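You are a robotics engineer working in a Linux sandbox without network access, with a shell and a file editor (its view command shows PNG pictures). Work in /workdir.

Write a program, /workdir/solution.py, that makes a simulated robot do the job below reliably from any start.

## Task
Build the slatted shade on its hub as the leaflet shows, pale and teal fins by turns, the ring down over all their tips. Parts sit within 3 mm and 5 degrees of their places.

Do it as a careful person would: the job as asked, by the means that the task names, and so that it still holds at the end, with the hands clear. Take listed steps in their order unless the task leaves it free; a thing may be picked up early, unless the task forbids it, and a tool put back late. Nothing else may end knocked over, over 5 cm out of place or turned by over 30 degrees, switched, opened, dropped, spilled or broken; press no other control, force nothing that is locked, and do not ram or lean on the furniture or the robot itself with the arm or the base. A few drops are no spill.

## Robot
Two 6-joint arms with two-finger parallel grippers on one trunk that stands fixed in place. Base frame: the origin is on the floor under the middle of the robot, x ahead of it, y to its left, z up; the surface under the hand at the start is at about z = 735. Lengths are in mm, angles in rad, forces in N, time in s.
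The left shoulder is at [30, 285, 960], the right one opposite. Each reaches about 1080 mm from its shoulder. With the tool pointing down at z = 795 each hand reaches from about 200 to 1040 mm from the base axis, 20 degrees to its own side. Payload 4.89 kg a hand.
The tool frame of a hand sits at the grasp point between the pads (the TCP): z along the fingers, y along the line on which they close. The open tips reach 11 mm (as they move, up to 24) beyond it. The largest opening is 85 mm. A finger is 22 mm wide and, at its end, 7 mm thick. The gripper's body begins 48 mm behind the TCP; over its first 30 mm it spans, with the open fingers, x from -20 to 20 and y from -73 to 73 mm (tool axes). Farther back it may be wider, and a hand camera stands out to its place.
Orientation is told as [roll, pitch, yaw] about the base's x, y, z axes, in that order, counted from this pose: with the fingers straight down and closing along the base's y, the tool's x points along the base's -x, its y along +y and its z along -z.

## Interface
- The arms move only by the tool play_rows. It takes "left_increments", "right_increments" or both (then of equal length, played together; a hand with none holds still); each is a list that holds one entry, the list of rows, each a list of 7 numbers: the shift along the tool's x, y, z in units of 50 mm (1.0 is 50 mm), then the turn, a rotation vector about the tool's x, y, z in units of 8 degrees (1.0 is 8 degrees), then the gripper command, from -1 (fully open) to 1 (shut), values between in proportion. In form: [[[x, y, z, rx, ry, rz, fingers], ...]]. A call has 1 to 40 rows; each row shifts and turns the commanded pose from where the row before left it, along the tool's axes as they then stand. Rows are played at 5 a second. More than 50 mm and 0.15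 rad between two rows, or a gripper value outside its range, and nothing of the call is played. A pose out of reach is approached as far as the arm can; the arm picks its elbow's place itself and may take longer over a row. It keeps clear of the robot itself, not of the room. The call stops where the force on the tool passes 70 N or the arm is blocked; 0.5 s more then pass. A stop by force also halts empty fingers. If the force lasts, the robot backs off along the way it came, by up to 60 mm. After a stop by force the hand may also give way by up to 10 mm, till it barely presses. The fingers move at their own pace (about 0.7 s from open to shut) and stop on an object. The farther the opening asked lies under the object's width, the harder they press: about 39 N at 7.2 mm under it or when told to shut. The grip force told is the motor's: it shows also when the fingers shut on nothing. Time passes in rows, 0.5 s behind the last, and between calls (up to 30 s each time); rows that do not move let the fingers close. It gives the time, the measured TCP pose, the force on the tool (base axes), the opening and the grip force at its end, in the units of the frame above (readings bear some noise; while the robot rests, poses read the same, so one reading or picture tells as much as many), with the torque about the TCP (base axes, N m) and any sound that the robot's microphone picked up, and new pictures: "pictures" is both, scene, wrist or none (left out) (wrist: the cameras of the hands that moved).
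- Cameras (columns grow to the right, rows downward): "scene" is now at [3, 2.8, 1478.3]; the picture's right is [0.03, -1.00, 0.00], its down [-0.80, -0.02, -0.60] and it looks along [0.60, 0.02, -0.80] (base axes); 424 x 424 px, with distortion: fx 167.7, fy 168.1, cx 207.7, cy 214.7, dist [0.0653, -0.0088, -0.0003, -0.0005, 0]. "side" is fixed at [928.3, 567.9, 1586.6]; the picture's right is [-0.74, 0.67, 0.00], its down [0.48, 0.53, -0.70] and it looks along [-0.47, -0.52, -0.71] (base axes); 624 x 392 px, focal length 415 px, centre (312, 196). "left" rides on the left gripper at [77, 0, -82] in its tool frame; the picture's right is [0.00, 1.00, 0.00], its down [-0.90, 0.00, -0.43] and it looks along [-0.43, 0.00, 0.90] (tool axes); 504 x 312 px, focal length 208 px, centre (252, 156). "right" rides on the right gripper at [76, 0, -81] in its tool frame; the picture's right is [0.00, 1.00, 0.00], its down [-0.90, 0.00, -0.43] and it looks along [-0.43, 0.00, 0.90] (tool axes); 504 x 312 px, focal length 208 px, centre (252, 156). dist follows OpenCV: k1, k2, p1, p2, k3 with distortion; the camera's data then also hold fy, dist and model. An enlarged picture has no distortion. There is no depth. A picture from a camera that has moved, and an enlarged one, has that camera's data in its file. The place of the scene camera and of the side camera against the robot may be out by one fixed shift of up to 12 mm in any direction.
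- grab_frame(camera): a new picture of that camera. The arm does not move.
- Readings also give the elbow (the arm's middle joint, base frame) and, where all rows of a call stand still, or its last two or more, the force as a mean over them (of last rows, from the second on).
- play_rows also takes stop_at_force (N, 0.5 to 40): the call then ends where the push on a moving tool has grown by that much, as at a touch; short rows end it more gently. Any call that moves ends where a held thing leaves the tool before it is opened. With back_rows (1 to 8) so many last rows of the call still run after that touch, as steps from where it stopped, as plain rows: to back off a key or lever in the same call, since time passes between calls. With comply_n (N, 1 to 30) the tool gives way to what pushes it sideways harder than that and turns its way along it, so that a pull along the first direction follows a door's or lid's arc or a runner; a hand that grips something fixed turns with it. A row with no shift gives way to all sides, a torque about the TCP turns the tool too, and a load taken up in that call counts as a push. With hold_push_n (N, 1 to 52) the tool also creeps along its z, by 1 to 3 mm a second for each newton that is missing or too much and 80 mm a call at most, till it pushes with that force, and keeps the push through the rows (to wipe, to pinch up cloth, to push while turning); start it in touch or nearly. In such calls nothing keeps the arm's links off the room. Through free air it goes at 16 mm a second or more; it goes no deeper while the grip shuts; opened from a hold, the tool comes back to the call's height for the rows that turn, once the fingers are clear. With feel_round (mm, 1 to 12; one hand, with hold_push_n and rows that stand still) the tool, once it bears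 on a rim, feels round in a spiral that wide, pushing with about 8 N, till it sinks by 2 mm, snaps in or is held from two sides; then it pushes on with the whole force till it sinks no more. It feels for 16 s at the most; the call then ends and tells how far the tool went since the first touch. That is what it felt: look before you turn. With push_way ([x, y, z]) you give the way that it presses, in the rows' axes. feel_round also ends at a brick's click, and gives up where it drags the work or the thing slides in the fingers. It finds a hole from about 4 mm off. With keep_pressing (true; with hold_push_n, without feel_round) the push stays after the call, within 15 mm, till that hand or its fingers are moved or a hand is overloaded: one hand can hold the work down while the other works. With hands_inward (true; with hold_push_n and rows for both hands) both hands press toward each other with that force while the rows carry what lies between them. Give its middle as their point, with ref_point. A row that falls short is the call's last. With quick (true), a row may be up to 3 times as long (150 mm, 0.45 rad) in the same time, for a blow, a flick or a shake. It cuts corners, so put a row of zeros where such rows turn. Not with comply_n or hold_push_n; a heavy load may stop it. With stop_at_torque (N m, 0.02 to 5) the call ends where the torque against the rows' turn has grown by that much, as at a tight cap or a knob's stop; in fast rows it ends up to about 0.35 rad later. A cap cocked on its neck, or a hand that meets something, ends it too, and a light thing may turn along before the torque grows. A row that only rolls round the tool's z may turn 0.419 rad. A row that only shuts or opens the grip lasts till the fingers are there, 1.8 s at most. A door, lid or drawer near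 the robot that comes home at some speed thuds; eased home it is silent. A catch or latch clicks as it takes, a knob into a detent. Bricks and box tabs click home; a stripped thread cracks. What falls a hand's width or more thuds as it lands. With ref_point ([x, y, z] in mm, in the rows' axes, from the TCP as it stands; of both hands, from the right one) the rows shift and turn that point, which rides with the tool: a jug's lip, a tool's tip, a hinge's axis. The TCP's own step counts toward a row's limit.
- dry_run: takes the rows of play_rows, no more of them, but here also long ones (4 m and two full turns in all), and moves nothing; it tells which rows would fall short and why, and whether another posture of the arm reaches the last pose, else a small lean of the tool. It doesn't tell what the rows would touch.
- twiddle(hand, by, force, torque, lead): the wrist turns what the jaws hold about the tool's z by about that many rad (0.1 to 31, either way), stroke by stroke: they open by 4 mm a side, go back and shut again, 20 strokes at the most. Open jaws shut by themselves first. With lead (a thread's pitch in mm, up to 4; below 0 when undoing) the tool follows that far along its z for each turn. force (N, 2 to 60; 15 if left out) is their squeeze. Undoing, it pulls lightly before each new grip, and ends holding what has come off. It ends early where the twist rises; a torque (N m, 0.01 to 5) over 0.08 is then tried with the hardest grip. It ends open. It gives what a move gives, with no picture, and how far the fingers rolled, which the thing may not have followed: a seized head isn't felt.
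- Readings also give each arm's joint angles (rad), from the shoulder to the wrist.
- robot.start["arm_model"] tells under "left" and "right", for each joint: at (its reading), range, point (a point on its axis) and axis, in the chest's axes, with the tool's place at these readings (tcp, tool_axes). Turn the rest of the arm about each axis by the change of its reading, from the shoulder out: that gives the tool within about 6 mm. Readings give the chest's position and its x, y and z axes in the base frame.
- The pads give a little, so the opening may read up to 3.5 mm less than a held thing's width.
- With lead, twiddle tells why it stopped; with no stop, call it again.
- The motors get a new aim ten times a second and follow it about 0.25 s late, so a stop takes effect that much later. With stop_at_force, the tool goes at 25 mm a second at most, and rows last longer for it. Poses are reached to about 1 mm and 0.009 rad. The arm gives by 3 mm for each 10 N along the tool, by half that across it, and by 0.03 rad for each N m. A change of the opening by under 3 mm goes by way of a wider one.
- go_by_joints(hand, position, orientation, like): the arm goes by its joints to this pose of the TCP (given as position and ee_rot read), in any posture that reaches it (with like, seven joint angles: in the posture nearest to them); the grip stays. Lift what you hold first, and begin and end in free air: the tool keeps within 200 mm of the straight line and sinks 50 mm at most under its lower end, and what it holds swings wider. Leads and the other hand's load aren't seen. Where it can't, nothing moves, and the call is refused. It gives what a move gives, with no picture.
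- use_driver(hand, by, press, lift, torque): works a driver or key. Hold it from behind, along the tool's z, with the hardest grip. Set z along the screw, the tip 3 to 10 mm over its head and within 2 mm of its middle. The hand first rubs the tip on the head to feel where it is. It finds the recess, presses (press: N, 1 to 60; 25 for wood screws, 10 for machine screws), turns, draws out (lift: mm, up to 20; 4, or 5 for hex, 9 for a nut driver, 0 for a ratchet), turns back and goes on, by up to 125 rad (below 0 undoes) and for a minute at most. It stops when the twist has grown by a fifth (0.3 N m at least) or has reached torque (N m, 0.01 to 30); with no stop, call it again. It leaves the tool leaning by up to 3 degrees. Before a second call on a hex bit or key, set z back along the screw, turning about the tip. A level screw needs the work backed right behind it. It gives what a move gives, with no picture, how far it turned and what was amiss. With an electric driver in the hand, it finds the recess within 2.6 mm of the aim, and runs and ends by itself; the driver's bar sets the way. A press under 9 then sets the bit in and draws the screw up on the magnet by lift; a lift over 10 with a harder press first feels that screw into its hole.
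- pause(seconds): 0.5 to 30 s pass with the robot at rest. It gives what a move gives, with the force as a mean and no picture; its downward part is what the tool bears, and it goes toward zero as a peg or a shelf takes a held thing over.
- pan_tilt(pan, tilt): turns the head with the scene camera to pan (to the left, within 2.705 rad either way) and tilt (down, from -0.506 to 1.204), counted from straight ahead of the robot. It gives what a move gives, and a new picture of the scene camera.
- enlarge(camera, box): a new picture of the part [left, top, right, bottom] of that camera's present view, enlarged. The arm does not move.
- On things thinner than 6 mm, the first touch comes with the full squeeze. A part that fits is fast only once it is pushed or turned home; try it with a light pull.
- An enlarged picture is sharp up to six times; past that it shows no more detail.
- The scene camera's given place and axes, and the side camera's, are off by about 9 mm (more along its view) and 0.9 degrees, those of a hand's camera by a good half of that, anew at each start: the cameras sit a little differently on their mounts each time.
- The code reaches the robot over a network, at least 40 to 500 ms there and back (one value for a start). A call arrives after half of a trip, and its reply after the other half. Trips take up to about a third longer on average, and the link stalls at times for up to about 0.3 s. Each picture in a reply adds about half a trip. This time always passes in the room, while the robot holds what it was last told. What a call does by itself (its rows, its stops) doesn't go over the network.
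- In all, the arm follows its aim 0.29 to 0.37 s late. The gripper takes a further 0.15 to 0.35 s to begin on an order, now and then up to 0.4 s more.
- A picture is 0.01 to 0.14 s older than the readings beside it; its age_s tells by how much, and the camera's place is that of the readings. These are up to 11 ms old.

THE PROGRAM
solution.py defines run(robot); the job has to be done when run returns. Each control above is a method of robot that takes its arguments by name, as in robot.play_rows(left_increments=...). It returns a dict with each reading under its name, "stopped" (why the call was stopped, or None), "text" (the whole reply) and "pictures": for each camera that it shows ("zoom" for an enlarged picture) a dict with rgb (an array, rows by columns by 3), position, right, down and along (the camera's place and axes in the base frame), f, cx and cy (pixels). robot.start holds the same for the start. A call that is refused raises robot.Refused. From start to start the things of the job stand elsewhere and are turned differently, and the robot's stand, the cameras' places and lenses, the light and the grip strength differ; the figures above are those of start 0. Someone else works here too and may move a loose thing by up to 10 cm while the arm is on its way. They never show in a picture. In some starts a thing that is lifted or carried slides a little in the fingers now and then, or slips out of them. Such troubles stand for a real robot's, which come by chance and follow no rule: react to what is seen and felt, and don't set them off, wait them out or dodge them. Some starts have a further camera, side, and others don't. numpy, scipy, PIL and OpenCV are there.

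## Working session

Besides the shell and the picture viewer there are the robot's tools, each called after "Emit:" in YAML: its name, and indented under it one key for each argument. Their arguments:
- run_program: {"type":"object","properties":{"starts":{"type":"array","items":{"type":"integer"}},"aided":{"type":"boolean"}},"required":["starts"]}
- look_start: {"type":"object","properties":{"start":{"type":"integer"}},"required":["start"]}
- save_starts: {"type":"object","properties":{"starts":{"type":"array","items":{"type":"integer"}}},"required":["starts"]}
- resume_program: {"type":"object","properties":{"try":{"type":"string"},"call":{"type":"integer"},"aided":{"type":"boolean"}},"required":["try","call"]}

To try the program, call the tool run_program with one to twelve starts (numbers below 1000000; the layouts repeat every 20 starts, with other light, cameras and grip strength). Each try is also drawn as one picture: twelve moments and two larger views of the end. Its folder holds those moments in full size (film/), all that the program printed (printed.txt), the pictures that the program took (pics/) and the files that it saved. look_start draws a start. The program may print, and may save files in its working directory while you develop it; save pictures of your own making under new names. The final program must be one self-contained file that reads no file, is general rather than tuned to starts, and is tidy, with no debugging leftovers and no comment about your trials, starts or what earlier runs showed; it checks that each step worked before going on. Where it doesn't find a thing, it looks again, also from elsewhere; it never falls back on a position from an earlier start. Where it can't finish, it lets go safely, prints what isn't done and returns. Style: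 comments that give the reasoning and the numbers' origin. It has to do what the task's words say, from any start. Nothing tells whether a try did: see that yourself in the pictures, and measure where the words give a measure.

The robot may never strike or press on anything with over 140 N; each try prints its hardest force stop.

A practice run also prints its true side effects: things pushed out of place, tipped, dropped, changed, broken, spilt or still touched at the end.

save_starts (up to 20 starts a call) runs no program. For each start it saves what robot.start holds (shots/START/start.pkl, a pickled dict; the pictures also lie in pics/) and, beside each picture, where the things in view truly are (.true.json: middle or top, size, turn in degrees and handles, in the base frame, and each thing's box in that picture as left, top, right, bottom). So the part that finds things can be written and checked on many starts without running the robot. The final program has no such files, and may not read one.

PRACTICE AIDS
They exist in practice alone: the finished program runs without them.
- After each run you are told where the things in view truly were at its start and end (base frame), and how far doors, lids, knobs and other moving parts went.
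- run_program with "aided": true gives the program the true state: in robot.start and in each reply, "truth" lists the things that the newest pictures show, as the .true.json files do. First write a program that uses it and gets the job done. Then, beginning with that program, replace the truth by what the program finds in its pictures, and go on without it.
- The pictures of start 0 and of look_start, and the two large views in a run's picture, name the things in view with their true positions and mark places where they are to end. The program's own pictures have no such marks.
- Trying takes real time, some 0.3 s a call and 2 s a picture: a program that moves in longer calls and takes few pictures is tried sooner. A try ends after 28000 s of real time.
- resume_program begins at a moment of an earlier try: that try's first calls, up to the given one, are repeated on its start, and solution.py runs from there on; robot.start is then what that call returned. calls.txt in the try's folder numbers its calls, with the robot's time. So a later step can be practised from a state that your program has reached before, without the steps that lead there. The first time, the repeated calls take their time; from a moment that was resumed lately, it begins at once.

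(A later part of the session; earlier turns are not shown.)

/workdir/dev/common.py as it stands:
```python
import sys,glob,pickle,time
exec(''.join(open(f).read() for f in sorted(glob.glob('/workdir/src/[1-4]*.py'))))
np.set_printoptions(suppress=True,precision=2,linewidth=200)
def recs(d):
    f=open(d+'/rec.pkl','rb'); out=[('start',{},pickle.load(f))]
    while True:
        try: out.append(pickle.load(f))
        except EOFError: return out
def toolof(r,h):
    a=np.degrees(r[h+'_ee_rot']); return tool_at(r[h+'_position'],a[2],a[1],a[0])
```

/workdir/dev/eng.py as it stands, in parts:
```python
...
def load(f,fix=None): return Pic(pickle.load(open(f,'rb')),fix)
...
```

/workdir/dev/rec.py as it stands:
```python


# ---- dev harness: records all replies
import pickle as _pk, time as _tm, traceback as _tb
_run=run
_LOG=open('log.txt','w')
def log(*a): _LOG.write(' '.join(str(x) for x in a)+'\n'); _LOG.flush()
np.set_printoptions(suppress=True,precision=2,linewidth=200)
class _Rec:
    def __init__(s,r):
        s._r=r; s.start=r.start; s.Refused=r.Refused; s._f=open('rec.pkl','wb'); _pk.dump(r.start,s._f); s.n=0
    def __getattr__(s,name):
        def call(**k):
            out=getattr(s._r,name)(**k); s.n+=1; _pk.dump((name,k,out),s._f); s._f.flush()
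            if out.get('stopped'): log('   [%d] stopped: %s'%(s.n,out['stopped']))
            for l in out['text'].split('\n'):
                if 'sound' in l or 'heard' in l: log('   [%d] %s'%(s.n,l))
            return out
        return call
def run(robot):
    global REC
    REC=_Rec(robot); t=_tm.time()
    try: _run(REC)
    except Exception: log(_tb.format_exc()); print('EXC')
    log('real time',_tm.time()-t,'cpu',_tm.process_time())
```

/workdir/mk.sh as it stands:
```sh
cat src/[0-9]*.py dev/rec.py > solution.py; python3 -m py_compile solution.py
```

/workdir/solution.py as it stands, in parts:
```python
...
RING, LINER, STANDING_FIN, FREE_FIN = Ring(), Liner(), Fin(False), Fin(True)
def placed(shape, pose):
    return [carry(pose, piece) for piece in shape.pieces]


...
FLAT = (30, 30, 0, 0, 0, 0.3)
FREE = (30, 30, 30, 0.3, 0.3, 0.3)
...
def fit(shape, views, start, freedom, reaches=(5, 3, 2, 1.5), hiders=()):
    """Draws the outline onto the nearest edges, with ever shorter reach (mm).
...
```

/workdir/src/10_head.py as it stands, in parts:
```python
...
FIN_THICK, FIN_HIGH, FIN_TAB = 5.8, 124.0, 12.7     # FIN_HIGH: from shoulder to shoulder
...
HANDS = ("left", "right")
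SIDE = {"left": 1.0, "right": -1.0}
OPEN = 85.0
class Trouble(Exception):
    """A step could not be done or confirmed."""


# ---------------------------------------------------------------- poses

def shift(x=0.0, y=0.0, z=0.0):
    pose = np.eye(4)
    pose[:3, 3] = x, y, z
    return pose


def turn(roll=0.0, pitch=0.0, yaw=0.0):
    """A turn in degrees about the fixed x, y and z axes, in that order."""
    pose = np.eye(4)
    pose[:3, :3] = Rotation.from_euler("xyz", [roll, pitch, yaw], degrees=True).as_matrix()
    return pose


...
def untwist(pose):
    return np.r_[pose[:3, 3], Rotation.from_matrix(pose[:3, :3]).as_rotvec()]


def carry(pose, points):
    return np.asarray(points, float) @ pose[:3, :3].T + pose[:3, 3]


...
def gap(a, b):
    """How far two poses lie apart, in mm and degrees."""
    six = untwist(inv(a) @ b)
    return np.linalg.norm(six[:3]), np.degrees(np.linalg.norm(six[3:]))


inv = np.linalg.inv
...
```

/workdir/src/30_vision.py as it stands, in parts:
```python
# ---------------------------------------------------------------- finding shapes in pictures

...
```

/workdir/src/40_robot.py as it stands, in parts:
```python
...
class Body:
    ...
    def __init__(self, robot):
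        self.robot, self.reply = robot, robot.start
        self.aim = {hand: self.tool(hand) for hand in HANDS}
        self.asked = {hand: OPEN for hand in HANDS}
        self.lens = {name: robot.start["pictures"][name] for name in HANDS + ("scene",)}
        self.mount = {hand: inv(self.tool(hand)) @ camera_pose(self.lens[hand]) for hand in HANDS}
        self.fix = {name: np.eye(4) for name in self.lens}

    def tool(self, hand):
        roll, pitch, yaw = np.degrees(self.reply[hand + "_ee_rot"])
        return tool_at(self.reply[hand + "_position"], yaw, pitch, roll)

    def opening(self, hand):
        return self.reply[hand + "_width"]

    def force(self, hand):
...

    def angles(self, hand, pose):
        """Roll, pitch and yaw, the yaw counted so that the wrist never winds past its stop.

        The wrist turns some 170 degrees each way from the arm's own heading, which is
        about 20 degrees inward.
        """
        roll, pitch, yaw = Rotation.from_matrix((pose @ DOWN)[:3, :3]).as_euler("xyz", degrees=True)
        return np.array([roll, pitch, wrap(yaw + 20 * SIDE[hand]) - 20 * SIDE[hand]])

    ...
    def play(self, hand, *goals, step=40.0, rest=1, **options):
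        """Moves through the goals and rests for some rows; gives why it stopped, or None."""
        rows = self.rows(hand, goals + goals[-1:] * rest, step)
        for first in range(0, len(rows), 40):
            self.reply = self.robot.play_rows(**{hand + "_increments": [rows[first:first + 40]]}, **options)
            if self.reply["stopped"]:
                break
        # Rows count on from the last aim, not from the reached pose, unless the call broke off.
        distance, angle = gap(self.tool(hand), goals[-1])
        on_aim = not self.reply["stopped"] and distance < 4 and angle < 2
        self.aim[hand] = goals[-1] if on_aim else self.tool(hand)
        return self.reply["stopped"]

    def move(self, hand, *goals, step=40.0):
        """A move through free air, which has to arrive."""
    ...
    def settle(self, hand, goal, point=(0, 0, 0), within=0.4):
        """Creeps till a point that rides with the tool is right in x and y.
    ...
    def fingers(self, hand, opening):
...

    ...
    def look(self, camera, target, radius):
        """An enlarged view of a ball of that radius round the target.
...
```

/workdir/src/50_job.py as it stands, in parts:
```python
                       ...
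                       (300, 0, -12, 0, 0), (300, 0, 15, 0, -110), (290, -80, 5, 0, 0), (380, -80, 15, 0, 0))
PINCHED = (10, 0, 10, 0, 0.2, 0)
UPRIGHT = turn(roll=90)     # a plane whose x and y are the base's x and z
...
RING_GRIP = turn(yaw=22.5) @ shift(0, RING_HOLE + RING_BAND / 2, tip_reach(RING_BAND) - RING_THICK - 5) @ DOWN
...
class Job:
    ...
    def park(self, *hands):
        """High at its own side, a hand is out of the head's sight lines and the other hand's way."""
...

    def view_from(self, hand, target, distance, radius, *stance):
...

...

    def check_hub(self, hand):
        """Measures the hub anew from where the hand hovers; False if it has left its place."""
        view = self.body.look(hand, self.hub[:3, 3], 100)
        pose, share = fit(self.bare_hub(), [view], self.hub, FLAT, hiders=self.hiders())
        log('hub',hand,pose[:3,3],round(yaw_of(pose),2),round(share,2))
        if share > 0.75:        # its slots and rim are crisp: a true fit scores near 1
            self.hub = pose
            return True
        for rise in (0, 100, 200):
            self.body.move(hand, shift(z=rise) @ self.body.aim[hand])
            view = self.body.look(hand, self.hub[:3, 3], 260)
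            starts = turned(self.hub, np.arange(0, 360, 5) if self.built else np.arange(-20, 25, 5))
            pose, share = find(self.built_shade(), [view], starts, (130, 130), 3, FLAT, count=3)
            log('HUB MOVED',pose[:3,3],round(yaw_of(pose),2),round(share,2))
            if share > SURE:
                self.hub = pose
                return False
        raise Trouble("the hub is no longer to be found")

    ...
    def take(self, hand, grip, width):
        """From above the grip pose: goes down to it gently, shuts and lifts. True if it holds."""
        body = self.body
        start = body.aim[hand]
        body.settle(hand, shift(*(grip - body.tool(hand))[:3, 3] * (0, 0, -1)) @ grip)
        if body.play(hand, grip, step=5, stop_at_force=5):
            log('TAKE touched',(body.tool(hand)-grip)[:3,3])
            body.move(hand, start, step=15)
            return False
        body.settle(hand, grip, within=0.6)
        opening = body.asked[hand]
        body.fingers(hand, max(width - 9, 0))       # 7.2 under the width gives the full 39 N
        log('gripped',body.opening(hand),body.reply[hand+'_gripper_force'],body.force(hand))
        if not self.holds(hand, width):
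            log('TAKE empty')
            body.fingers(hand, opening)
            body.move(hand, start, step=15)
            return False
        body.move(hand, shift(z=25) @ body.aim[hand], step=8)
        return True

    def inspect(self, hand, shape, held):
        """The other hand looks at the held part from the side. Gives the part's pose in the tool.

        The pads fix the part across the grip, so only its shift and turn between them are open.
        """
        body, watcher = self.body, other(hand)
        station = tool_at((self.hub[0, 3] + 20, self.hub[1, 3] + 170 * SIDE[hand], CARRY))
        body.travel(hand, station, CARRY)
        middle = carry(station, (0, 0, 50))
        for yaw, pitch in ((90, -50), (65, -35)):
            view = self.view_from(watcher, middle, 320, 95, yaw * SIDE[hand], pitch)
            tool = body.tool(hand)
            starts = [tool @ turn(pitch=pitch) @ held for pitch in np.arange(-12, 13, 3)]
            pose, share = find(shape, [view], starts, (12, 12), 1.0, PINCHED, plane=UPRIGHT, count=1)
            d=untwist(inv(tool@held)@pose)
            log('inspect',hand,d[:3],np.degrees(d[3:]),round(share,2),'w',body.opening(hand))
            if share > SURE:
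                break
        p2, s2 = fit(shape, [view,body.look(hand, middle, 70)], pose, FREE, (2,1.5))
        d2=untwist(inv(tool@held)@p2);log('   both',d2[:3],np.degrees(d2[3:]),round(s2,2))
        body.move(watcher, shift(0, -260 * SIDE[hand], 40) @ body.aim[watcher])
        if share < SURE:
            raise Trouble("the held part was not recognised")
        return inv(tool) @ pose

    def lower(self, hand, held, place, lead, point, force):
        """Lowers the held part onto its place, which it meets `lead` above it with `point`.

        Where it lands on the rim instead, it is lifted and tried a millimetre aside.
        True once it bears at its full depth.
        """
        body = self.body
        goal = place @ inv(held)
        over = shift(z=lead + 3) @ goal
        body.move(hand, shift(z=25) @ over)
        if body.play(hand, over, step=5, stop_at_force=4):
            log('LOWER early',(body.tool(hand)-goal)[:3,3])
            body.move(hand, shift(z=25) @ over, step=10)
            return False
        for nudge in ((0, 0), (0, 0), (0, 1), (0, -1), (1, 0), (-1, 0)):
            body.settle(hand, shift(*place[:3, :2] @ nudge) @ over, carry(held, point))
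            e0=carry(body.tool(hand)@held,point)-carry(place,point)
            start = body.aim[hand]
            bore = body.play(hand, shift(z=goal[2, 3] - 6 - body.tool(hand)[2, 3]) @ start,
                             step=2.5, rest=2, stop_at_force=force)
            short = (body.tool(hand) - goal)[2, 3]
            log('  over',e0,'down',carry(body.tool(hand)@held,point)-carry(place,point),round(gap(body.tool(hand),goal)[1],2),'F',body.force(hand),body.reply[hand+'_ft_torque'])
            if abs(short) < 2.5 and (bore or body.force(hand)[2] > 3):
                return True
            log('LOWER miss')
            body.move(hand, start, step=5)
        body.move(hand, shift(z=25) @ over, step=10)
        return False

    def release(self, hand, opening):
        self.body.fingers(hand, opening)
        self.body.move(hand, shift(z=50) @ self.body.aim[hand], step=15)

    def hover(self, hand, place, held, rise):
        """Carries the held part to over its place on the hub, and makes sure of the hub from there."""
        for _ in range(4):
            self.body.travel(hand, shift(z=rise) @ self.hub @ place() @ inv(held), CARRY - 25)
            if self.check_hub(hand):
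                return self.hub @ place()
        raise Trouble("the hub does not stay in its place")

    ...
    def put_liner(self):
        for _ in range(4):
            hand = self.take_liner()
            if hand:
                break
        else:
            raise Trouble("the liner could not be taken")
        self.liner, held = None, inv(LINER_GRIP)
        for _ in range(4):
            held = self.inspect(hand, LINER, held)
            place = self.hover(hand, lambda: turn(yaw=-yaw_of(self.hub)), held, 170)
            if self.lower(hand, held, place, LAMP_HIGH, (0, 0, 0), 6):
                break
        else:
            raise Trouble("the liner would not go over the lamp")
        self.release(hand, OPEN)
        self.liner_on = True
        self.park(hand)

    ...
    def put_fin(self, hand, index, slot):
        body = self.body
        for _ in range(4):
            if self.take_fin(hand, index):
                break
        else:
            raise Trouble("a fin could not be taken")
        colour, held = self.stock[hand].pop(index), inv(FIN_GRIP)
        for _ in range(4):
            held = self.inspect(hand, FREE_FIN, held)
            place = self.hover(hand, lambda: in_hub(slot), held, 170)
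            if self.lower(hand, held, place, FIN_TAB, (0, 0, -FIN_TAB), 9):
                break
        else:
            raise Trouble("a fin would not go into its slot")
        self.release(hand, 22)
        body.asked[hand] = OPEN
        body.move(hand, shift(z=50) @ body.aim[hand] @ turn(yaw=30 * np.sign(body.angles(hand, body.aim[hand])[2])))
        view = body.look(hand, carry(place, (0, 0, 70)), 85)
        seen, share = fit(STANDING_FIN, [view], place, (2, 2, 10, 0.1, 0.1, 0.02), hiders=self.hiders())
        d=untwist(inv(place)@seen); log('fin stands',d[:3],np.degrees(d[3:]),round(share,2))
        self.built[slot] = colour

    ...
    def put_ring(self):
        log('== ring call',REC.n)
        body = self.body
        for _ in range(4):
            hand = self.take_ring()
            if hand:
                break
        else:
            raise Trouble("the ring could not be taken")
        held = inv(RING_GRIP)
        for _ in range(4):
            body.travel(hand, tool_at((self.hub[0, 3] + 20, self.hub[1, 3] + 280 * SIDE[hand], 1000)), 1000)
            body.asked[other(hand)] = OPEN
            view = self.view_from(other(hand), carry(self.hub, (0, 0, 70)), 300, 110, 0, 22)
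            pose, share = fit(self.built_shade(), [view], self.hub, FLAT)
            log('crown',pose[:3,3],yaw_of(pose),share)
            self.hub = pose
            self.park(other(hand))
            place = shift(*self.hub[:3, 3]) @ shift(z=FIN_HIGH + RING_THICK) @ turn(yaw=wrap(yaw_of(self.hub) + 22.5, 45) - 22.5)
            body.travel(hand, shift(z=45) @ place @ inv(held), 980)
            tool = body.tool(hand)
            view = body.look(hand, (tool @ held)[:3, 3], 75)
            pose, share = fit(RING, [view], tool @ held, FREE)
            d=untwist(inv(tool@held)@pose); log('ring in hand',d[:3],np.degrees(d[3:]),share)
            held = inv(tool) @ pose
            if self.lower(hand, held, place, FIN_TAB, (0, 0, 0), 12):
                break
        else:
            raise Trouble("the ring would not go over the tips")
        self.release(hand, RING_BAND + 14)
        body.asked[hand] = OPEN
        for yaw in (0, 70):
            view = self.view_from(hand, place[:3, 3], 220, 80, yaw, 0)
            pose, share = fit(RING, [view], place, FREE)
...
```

View /workdir/runs/009_start1/film.png

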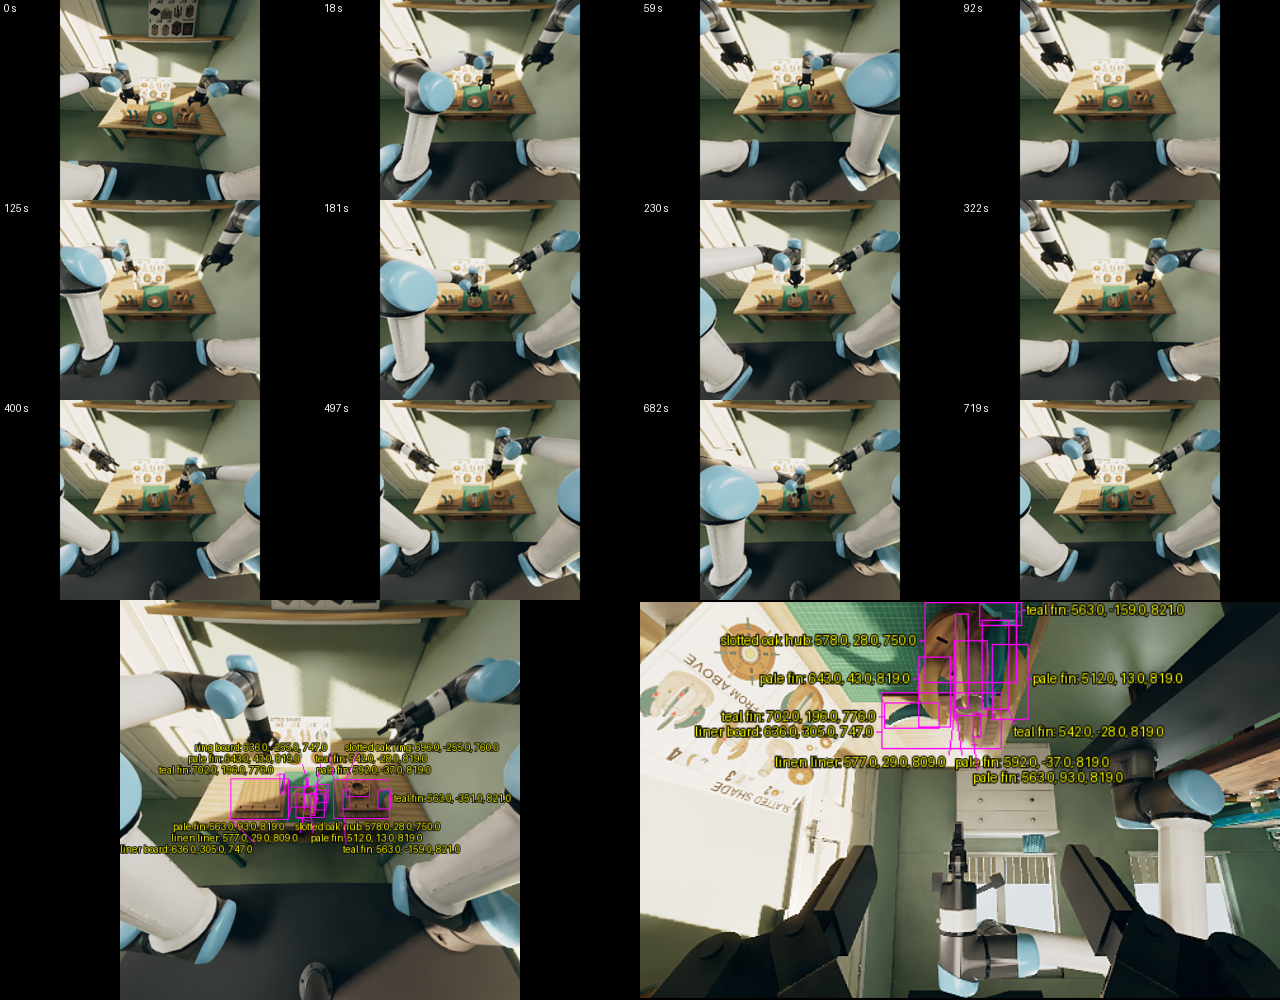

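View /workdir/runs/009_start2/film.png

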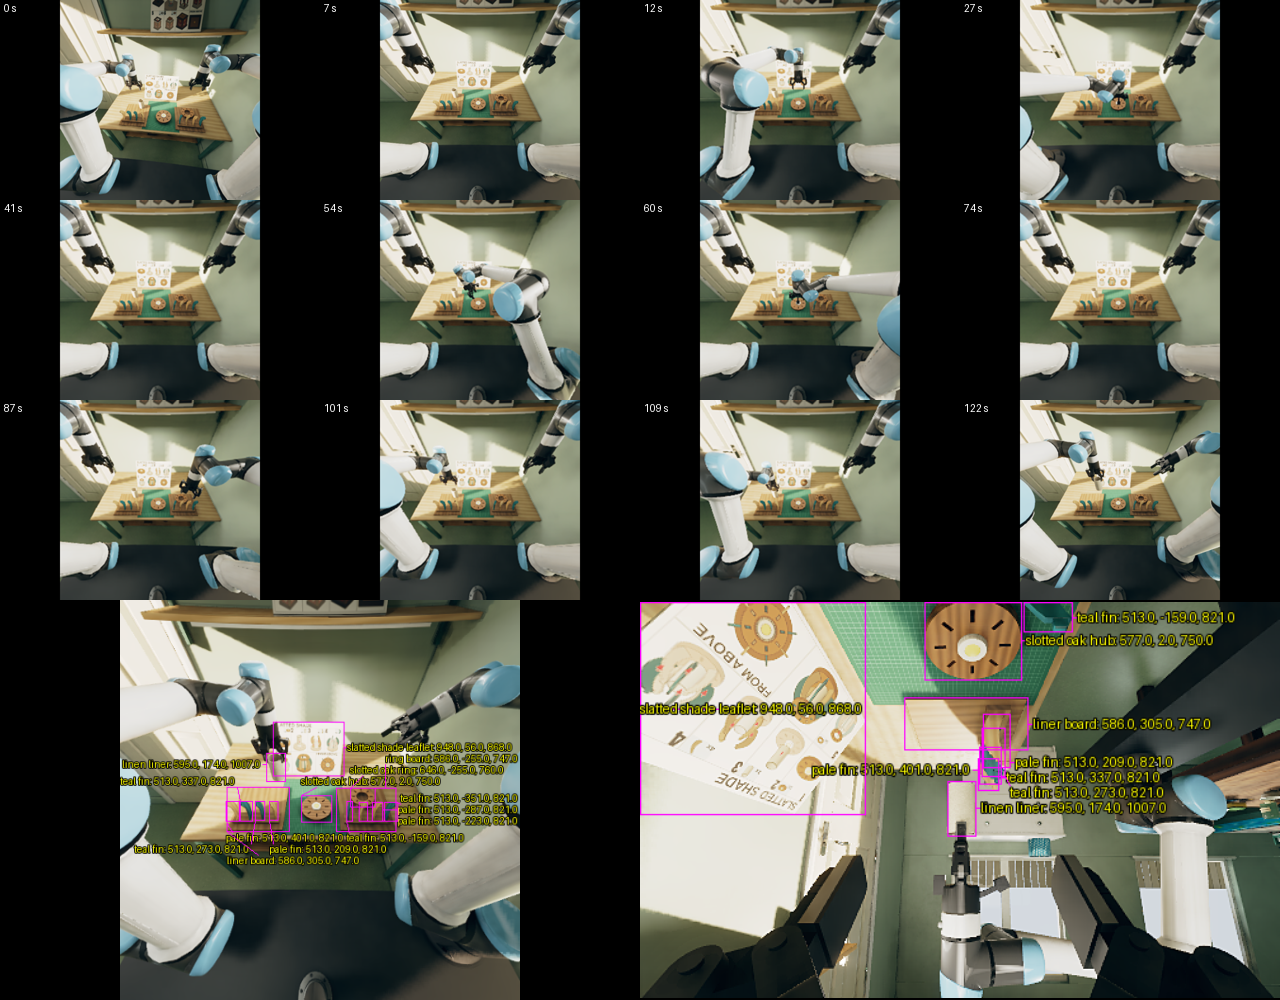

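```bash
cd /workdir; cat > dev/arm.py <<'E'
from common import *
for d,n in (('runs/009_start2',64),('runs/009_start3',70),('runs/009_start4',65)):
    R=recs(d)
    for i in (n-3,n):
        name,k,o=R[i]
        if 'right_position' in o: print(d,i,name,o['right_position'],np.degrees(o['right_ee_rot']),o['right_elbow'],o['right_joint angles'],o['right_contact_force'])
R=recs('runs/009_start1')
print(R[0][2]['arm_model'])
ys=[(o['right_elbow'][1],i,o['right_position'],o['right_elbow']) for i,(n,k,o) in enumerate(R) if 'right_elbow' in o]
print(sorted(ys)[:5])
for i in range(350,359): print(i,R[i][0],{k:v for k,v in R[i][1].items() if 'incr' not in k},[ (k,len(v[0])) for k,v in R[i][1].items() if 'incr' in k],R[i][2].get('time'),R[i][2].get('left_position'),R[i][2].get('left_width'),R[i][2].get('left_gripper_force'))
print(R[357][2]['text']);print(R[358][2]['text'])
E
cd dev; sed -i 's#runs/009#/workdir/runs/009#g' arm.py; python3 arm.py; cat /workdir/runs/009_start1/printed.txt | head -50
```

```text
/workdir/runs/009_start2 61 play_rows [596.9, -22.4, 1099.2] [  0.   -50.08  89.78] [152.0, -399.2, 1371.2] [0.141, 0.225, 0.0, 1.702, 2.1, 0.709, -1.347] [1.2, 0.2, 0.2]
/workdir/runs/009_start2 64 play_rows [595.5, -259.8, 1136.9] [ -0.52 -50.42  90.18] [93.6, -423.6, 1382.0] [-0.304, 0.084, 0.0, 1.637, 1.382, 0.742, -2.025] [0.6, -0.7, -1.0]
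/workdir/runs/009_start3 67 play_rows [602.4, -17.0, 1103.3] [ -0.29 -50.08  90.18] [159.8, -396.9, 1370.5] [0.15, 0.239, 0.0, 1.676, 2.094, 0.71, -1.339] [-0.5, -0.5, 0.6]
/workdir/runs/009_start3 70 play_rows [601.0, -259.5, 1138.6] [ -0.52 -50.31  90.3 ] [102.2, -423.5, 1381.7] [-0.298, 0.096, 0.0, 1.62, 1.382, 0.742, -2.019] [0.1, -0.4, 0.2]
/workdir/runs/009_start4 62 play_rows [610.6, -5.4, 1102.0] [ -0.11 -50.19  89.9 ] [168.2, -394.7, 1369.9] [0.168, 0.269, 0.0, 1.646, 2.117, 0.712, -1.309] [0.1, -0.8, -0.1]
/workdir/runs/009_start4 65 play_rows [610.2, -258.6, 1138.9] [ -0.4  -50.42  89.9 ] [106.9, -427.9, 1379.8] [-0.293, 0.117, 0.0, 1.6, 1.391, 0.738, -2.004] [-0.1, 0.2, 0.5]
{'left': {'at': [0.07313, -0.0651, 0.0, 1.89717, 1.83207, 1.5708, 0.07313], 'range': [[-2.96706, 2.96706], [-1.65806, 1.95477], [0.0, 0.0], [0.03491, 2.86234], [-1.15192, 4.76475], [-2.96706, 2.96706], [-3.05433, 3.05433]], 'point': [[60.0, 420.0, 0.0], [49.9, 282.4, 0.0], [49.9, 282.4, 0.0], [31.9, 415.0, 424.1], [409.6, 387.3, 322.8], [400.3, 260.7, 322.8], [500.0, 253.4, 222.8]], 'axis': [[0.0, 0.0, -1.0], [0.0731, 0.9973, 0.0], [0.0, 0.0, 0.0], [0.0731, 0.9973, 0.0], [-0.0731, -0.9973, 0.0], [0.9973, -0.0731, 0.0], [0.0, 0.0001, 1.0]], 'slides': [False, False, False, False, False, False, False], 'tcp': [500.0, 253.3, 80.8], 'tool_axes': [[-1.0, 0.0, 0.0], [0.0, 1.0, -0.0001], [0.0, -0.0001, -1.0]]}, 'right': {'at': [0.02932, 0.03159, 0.0, 1.89543, 1.92719, 1.5708, 0.02915], 'range': [[-2.96706, 2.96706], [-1.65806, 1.95477], [0.0, 0.0], [0.03491, 2.86234], [-1.15192, 4.76475], [-2.96706, 2.96706], [-3.05433, 3.05433]], 'point': [[60.0, -420.0, 0.0], [56.0, -282.1, 0.0], [56.0, -282.1, 0.0], [73.2, -412.6, 424.8], [440.4, -401.9, 288.0], [436.7, -274.9, 288.0], [536.7, -272.0, 188.1]],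 'axis': [[0.0, 0.0, 1.0], [-0.0292, 0.9996, 0.0], [0.0, 0.0, 0.0], [-0.0292, 0.9996, 0.0], [0.0292, -0.9996, 0.0], [-0.9996, -0.0292, -0.0001], [0.0001, 0.0, -1.0]], 'slides': [False, False, False, False, False, False, False], 'tcp': [536.7, -272.0, 46.0], 'tool_axes': [[-1.0, 0.0, -0.0001], [0.0, 1.0, 0.0], [0.0001, 0.0, -1.0]]}}
[(-425.4, 105, [594.7, -259.0, 1130.2], [96.4, -425.4, 1383.8]), (-424.9, 135, [594.6, -259.6, 1130.3], [96.8, -424.9, 1382.6]), (-424.9, 136, [594.5, -259.3, 1130.3], [96.8, -424.9, 1382.6]), (-424.9, 138, [594.6, -259.4, 1130.2], [96.8, -424.9, 1382.6]), (-424.9, 139, [594.5, -259.3, 1130.3], [96.8, -424.9, 1382.6])]
350 play_rows {} [('left_increments', 1)] 702.0 [557.2, 337.6, 934.6] 25.8 0.0
351 play_rows {} [('left_increments', 1)] 703.3 [556.2, 337.6, 934.7] 25.8 0.1
352 play_rows {'stop_at_force': 5} [('left_increments', 15)] 707.4 [557.9, 336.7, 869.6] 25.8 0.1
353 play_rows {} [('left_increments', 1)] 708.6 [556.6, 338.0, 869.5] 25.8 0.1
354 play_rows {} [('left_increments', 1)] 709.9 [555.5, 336.9, 869.8] 25.8 0.0
355 play_rows {} [('left_increments', 2)] 711.9 [555.6, 336.9, 869.7] 5.8 30.1
356 play_rows {} [('left_increments', 6)] 714.2 [556.2, 337.0, 894.8] 5.8 30.5
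357 play_rows {} [('left_increments', 12)] 717.6 [601.0, 198.5, 1061.6] 0.0 24.7
358 play_rows {} [('right_increments', 11)] 718.7 [601.0, 198.6, 1061.5] 0.0 24.7
time: 717.6
left_position: [601.0, 198.5, 1061.6]
left_ee_rot: [0.0, 0.002, -0.005]
left_contact_force: [0.4, -0.3, 0.0]
left_mean force: [0.26, -0.5, -0.13]
left_ft_torque: [0.02, 0.0, 0.0]
left_width: 0.0
left_gripper_force: 24.7
left_joint angles: [0.157, 0.201, 0.0, 1.559, 1.756, 1.569, 0.152]
left_elbow: [140.1, 401.2, 1376.8]
right_position: [590.1, -258.6, 1134.2]
right_ee_rot: [0.002, -0.875, 1.571]
right_contact_force: [0.0, 0.3, 0.0]
right_mean force: [-0.1, -0.17, 0.19]
right_ft_torque: [-0.02, 0.02, 0.01]
right_width: 84.7
right_gripper_force: 0.2
right_joint angles: [-0.3, 0.077, 0.0, 1.649, 1.382, 0.749, -2.023]
right_elbow: [92.0, -422.5, 1384.3]
left joints allow a turn about the tool's z of: [3.142, -2.793]
chest position: [-0.2, -0.0, 960.1]
chest axes: [[1.0, 0.0, 0.0], [0.0, 1.0, 0.0], [0.0, 0.0, 1.0]]
head pan, tilt: [0.0, 0.901]
heard: thud
time: 718.7
left_position: [601.0, 198.6, 1061.5]
left_ee_rot: [0.0, 0.003, -0.005]
left_contact_force: [0.1, -0.1, 0.3]
left_ft_torque: [-0.01, 0.03, 0.02]
left_width: 0.0
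left_gripper_force: 24.7
left_joint angles: [0.157, 0.201, 0.0, 1.557, 1.756, 1.569, 0.152]
left_elbow: [140.1, 401.2, 1376.8]
right_position: [590.1, -258.6, 1134.1]
right_ee_rot: [0.002, -0.875, 1.571]
right_contact_force: [0.0, 0.2, 0.2]
right_ft_torque: [0.01, -0.02, 0.0]
right_width: 84.7
right_gripper_force: 0.0
right_joint angles: [-0.3, 0.077, 0.0, 1.649, 1.382, 0.749, -2.023]
right_elbow: [92.0, -422.5, 1384.3]
right joints allow a turn about the tool's z of: [5.061, -1.047]
chest position: [-0.2, -0.0, 960.1]
chest axes: [[1.0, 0.0, 0.0], [0.0, 1.0, 0.0], [0.0, 0.0, 1.0]]
head pan, tilt: [0.0, 0.901]
stopped in row 1 (left hand): the held thing left the tool; the commanded pose is now the measured one
EXC
```

```bash
cd /workdir; sed -n '40,50p;355,360p' runs/009_start1/calls.txt | cut -c1-200; cat > dev/pic.py <<'E'
import sys,pickle,cv2,numpy as np
# pic.py run out cols call...
sys.path.insert(0,'/workdir/dev')
from common import recs
R=recs(sys.argv[1]); c=int(sys.argv[3]); ims=[]
for a in sys.argv[4:]:
    p=list(R[int(a)][2]['pictures'].values())[0]['rgb'][...,::-1].copy()
    cv2.putText(p,a,(5,20),0,0.7,(0,0,255),2); ims.append(p)
H=max(i.shape[0] for i in ims); W=max(i.shape[1] for i in ims)
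ims=[cv2.copyMakeBorder(i,0,H-i.shape[0],0,W-i.shape[1],0) for i in ims]
while len(ims)%c: ims.append(np.zeros_like(ims[0]))
cv2.imwrite(sys.argv[2],np.vstack([np.hstack(ims[i:i+c]) for i in range(0,len(ims),c)]))
E
grep -n enlarge runs/009_start1/calls.txt | cut -c1-60 | awk -F: '{print $2}' | awk '{printf "%s ",$1}'; python3 dev/pic.py runs/009_start1 pics/a.png 2 43 45 46 48
```

```text
40 91.9 s play_rows
41 92.3 s enlarge
42 93.2 s enlarge
43 98.7 s play_rows
44 99.1 s enlarge
45 102.5 s play_rows
46 103.0 s enlarge
47 108.5 s play_rows
48 109.0 s enlarge
49 112.5 s play_rows
50 112.9 s enlarge
355 711.9 s play_rows
356 714.2 s play_rows
357 717.6 s play_rows
358 718.7 s play_rows
4 6 9 12 14 16 18 20 22 25 27 29 31 33 35 37 39 41 42 44 46 48 50 51 53 55 58 71 72 75 91 93 103 104 107 120 122 124 133 134 137 146 149 152 167 168 171 183 185 187 195 196 200 244 245 248 296 297 300 313 316 318 331 332 335 345 347 349 Traceback (most recent call last):
  File "/workdir/dev/pic.py", line 7, in <module>
    p=list(R[int(a)][2]['pictures'].values())[0]['rgb'][...,::-1].copy()
      ~~~~~~~~~~~~~~~~~~~~~~~~~~~~~~~~~~~~~~~^^^
IndexError: list index out of range
```

```bash
cd /workdir; python3 dev/pic.py runs/009_start1 pics/a.png 3 44 48 347 349 331 335 345 313 50
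```

```text
(no output)
```

View /workdir/pics/a.png

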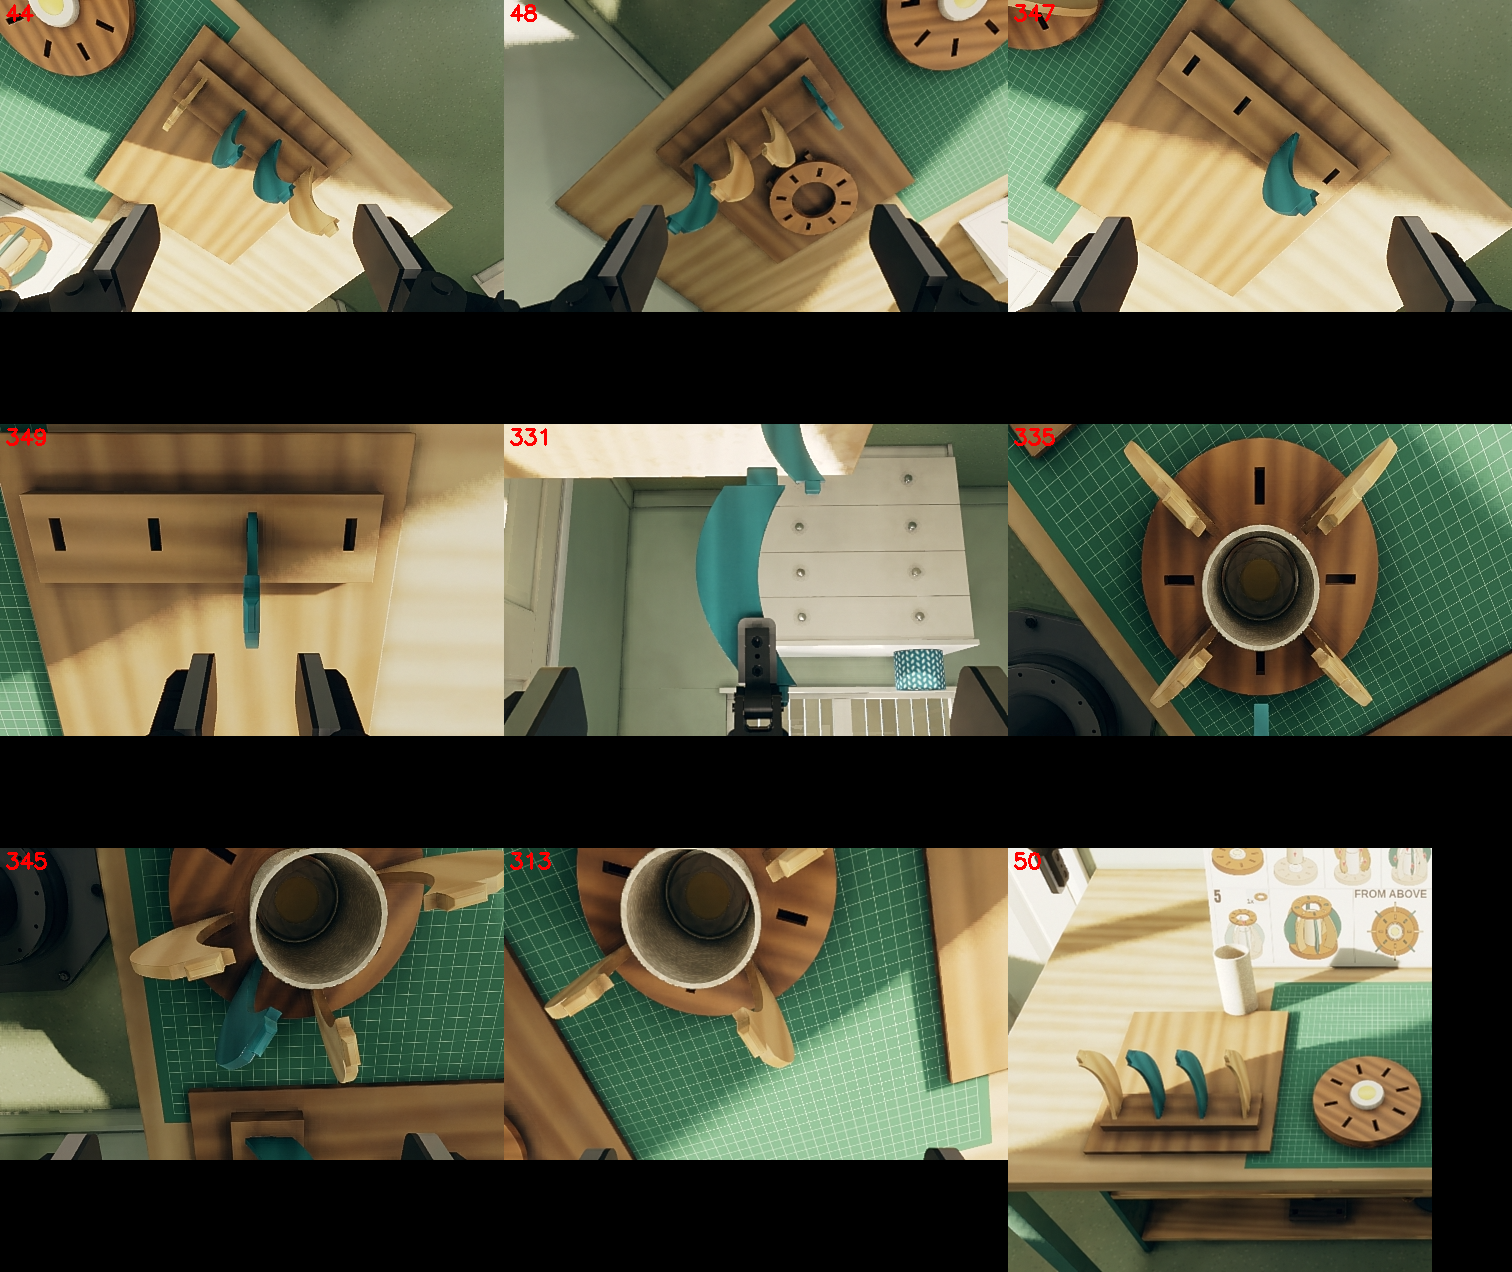

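```bash
cd /workdir; python3 - <<'E'
import re
def sub(f,a,b,n=1):
    s=open(f).read(); assert s.count(a)>=1,(f,a); open(f,'w').write(s.replace(a,b) if n==0 else s.replace(a,b,n))
sub('src/10_head.py','''    """A step could not be done or confirmed."""
''','''    """A step could not be done or confirmed."""


class Slipped(Exception):
    """The held part has left the fingers."""
''')
f='src/40_robot.py'
sub(f,'''        self.lens = {name''','''        self.load = {hand: 0.0 for hand in HANDS}       # the width of what a hand is carrying
        self.lens = {name''')
sub(f,'''            if self.reply["stopped"]:
                break
''','''            if self.reply["stopped"] or self.emptied():
                break
''')
sub(f,'''        return self.reply["stopped"]

''','''        left_the_tool = "left the tool" in (self.reply["stopped"] or "")
        if any(self.load.values()) and (left_the_tool or self.emptied()):
            self.load = {hand: 0.0 for hand in HANDS}
            raise Slipped
        if left_the_tool:       # late word of a slip that the opening had already shown
            return self.play(hand, *goals, step=step, rest=rest, **options)
        return self.reply["stopped"]

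''')
sub(f,'''    def angles(self''','''    def emptied(self):
        return any(self.opening(hand) < width / 2 for hand, width in self.load.items() if width)

    def angles(self''')
f='src/50_job.py'
sub(f,'''        body.fingers(hand, max(width - 9, 0))       # 7.2 under the width gives the full 39 N
''','''        body.fingers(hand, 0)
''')
sub(f,'''        body.move(hand, shift(z=25) @ body.aim[hand], step=8)
''','''        body.load[hand] = width
        log('lift t',body.reply['time'],'call',REC.n)
        body.move(hand, shift(z=25) @ body.aim[hand], step=8)
''')
sub(f,'''        p2, s2 = fit(shape, [view,body.look(hand, middle, 70)], pose, FREE, (2,1.5))
        d2=untwist(inv(tool@held)@p2);log('   both',d2[:3],np.degrees(d2[3:]),round(s2,2))
        body.move(watcher, shift(0, -260 * SIDE[hand], 40) @ body.aim[watcher])
''','''        self.park(watcher)
''')
sub(f,"starts, (12, 12), 1.0, PINCHED","starts, (24, 24), 1.2, PINCHED")
s=open(f).read()
a=s.index('    def lower('); b=s.index('    def release(')
s=s[:a]+'''    def lower(self, hand, held, place, lead, point, force, nudges):
        """Lowers the held part onto its place, which it meets `lead` above it with `point`.

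        Where it lands on the rim instead, it is lifted and tried again, nudged aside.
        True once it bears well below the rim. It may bear early then, for a part slides
        down in the fingers, never up.
        """
        body = self.body
        goal = place @ inv(held)
        over, hovering = shift(z=lead + 4) @ goal, body.aim[hand]
        if not body.play(hand, over, step=5, stop_at_force=4):
            for nudge in nudges:
                body.settle(hand, shift(*place[:3, :2] @ nudge) @ over, carry(held, point))
                e0=carry(body.tool(hand)@held,point)-carry(place,point)
                start = body.aim[hand]
                bore = body.play(hand, shift(z=goal[2, 3] - 6 - body.tool(hand)[2, 3]) @ start,
                                 step=2.5, rest=2, stop_at_force=force)
                short = (body.tool(hand) - goal)[2, 3]
                log('  over',e0,'down',carry(body.tool(hand)@held,point)-carry(place,point),round(gap(body.tool(hand),goal)[1],2),'F',body.force(hand))
                if short < lead - 3.5 and (bore or body.force(hand)[2] > 3):
                    return True
                log('LOWER miss')
                body.move(hand, start, step=5)
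        else: log('LOWER early',(body.tool(hand)-goal)[:3,3])
        body.move(hand, shift(z=25) @ body.aim[hand], step=8)
        body.move(hand, shift(z=(hovering - body.aim[hand])[2, 3]) @ body.aim[hand])
        return False

'''+s[b:]
s=s.replace('''    def release(self, hand, opening):
''','''    def release(self, hand, opening):
        self.body.load[hand] = 0.0
        log('release t',self.body.reply['time'])
''')
s=s.replace('''        for _ in range(4):
            held = self.inspect''','''        for nudges in NUDGES:
            held = self.inspect''')
s=s.replace("(0, 0, 0), 6)","(0, 0, 0), 6, nudges)").replace("-FIN_TAB), 9)","-FIN_TAB), 9, nudges)").replace("(0, 0, 0), 12)","(0, 0, 0), 12, nudges)")
s=s.replace('''        held = inv(RING_GRIP)
        for _ in range(4):''','''        held = inv(RING_GRIP)
        for nudges in NUDGES:''')
s=s.replace('''PINCHED = ''','''# Where to try a part at each new measuring: at first just where it should fit, later round that too.
NUDGES = (((0, 0), (0, 0)),) * 2 + (((0, 0), (0, 1), (0, -1), (1, 0), (-1, 0)),) * 3
PINCHED = ''',1)
s=s.replace('''    def check_hub(self, hand):''','''    def check_hub(self, hand, shape, held):''')
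s=s.replace('''self.hub, FLAT, hiders=self.hiders())
        log('hub\'''','''self.hub, FLAT,
                          hiders=self.hiders() + placed(shape, self.body.tool(hand) @ held))
        log('hub\'''')
s=s.replace("def hover(self, hand, place, held, rise)","def hover(self, hand, shape, place, held, rise)").replace("self.check_hub(hand)","self.check_hub(hand, shape, held)")
s=s.replace("self.hover(hand, lambda: turn","self.hover(hand, LINER, lambda: turn").replace("self.hover(hand, lambda: in_hub","self.hover(hand, FREE_FIN, lambda: in_hub")
s=s.replace('''        body.move(hand, shift(z=50) @ body.aim[hand] @ turn(yaw=30 * np.sign(body.angles(hand, body.aim[hand])[2])))
        view = body.look(hand, carry(place, (0, 0, 70)), 85)
        seen, share = fit(STANDING_FIN, [view], place, (2, 2, 10, 0.1, 0.1, 0.02), hiders=self.hiders())
''','''        yaw = body.angles(hand, body.aim[hand])[2]
        view = self.view_from(hand, carry(place, (15, 0, 70)), 290, 85, yaw - 55 * np.sign(yaw), 0)
        seen, share = fit(STANDING_FIN, [view], place, (2, 2, 10, 0.1, 0.1, 0.02), hiders=self.hiders())
''')
open(f,'w').write(s)
E
cat >> dev/rec.py <<'E'
def _after(job):
    b=job.body; log('SLIPPED t',b.reply['time'],[b.reply[h+'_position'] for h in HANDS],'call',REC.n)
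    b.robot.pause(seconds=2)
    for h in HANDS:
        b.fingers(h,OPEN); b.move(h,shift(z=max(0,1040-b.aim[h][2,3]))@b.aim[h])
    job.park(*HANDS)
    for h in HANDS:
        m=np.array([620,170*SIDE[h],735.]); b.look('scene',m,260)
        for yaw,pitch in ((0,25),(60,0),(-60,0)): job.view_from(h,m,480,300,yaw,pitch)
        job.park(h)
def _guard(name):
    f=getattr(Job,name)
    def g(self,*a):
        try: f(self,*a)
        except Slipped:
            _after(self)
            if name=='put_fin': self.stock[a[0]].pop(a[1],None)
            if name=='put_liner': self.liner=None
    setattr(Job,name,g)
for _n in ('put_fin','put_liner','put_ring'): _guard(_n)
E
sh mk.sh; grep -n "NUDGES\|hover(" solution.py
```

```text
601:NUDGES = (((0, 0), (0, 0)),) * 2 + (((0, 0), (0, 1), (0, -1), (1, 0), (-1, 0)),) * 3
890:    def hover(self, hand, shape, place, held, rise):
945:        for nudges in NUDGES:
947:            place = self.hover(hand, LINER, lambda: turn(yaw=-yaw_of(self.hub)), held, 170)
983:        for nudges in NUDGES:
985:            place = self.hover(hand, FREE_FIN, lambda: in_hub(slot), held, 170)
1039:        for nudges in NUDGES:
```

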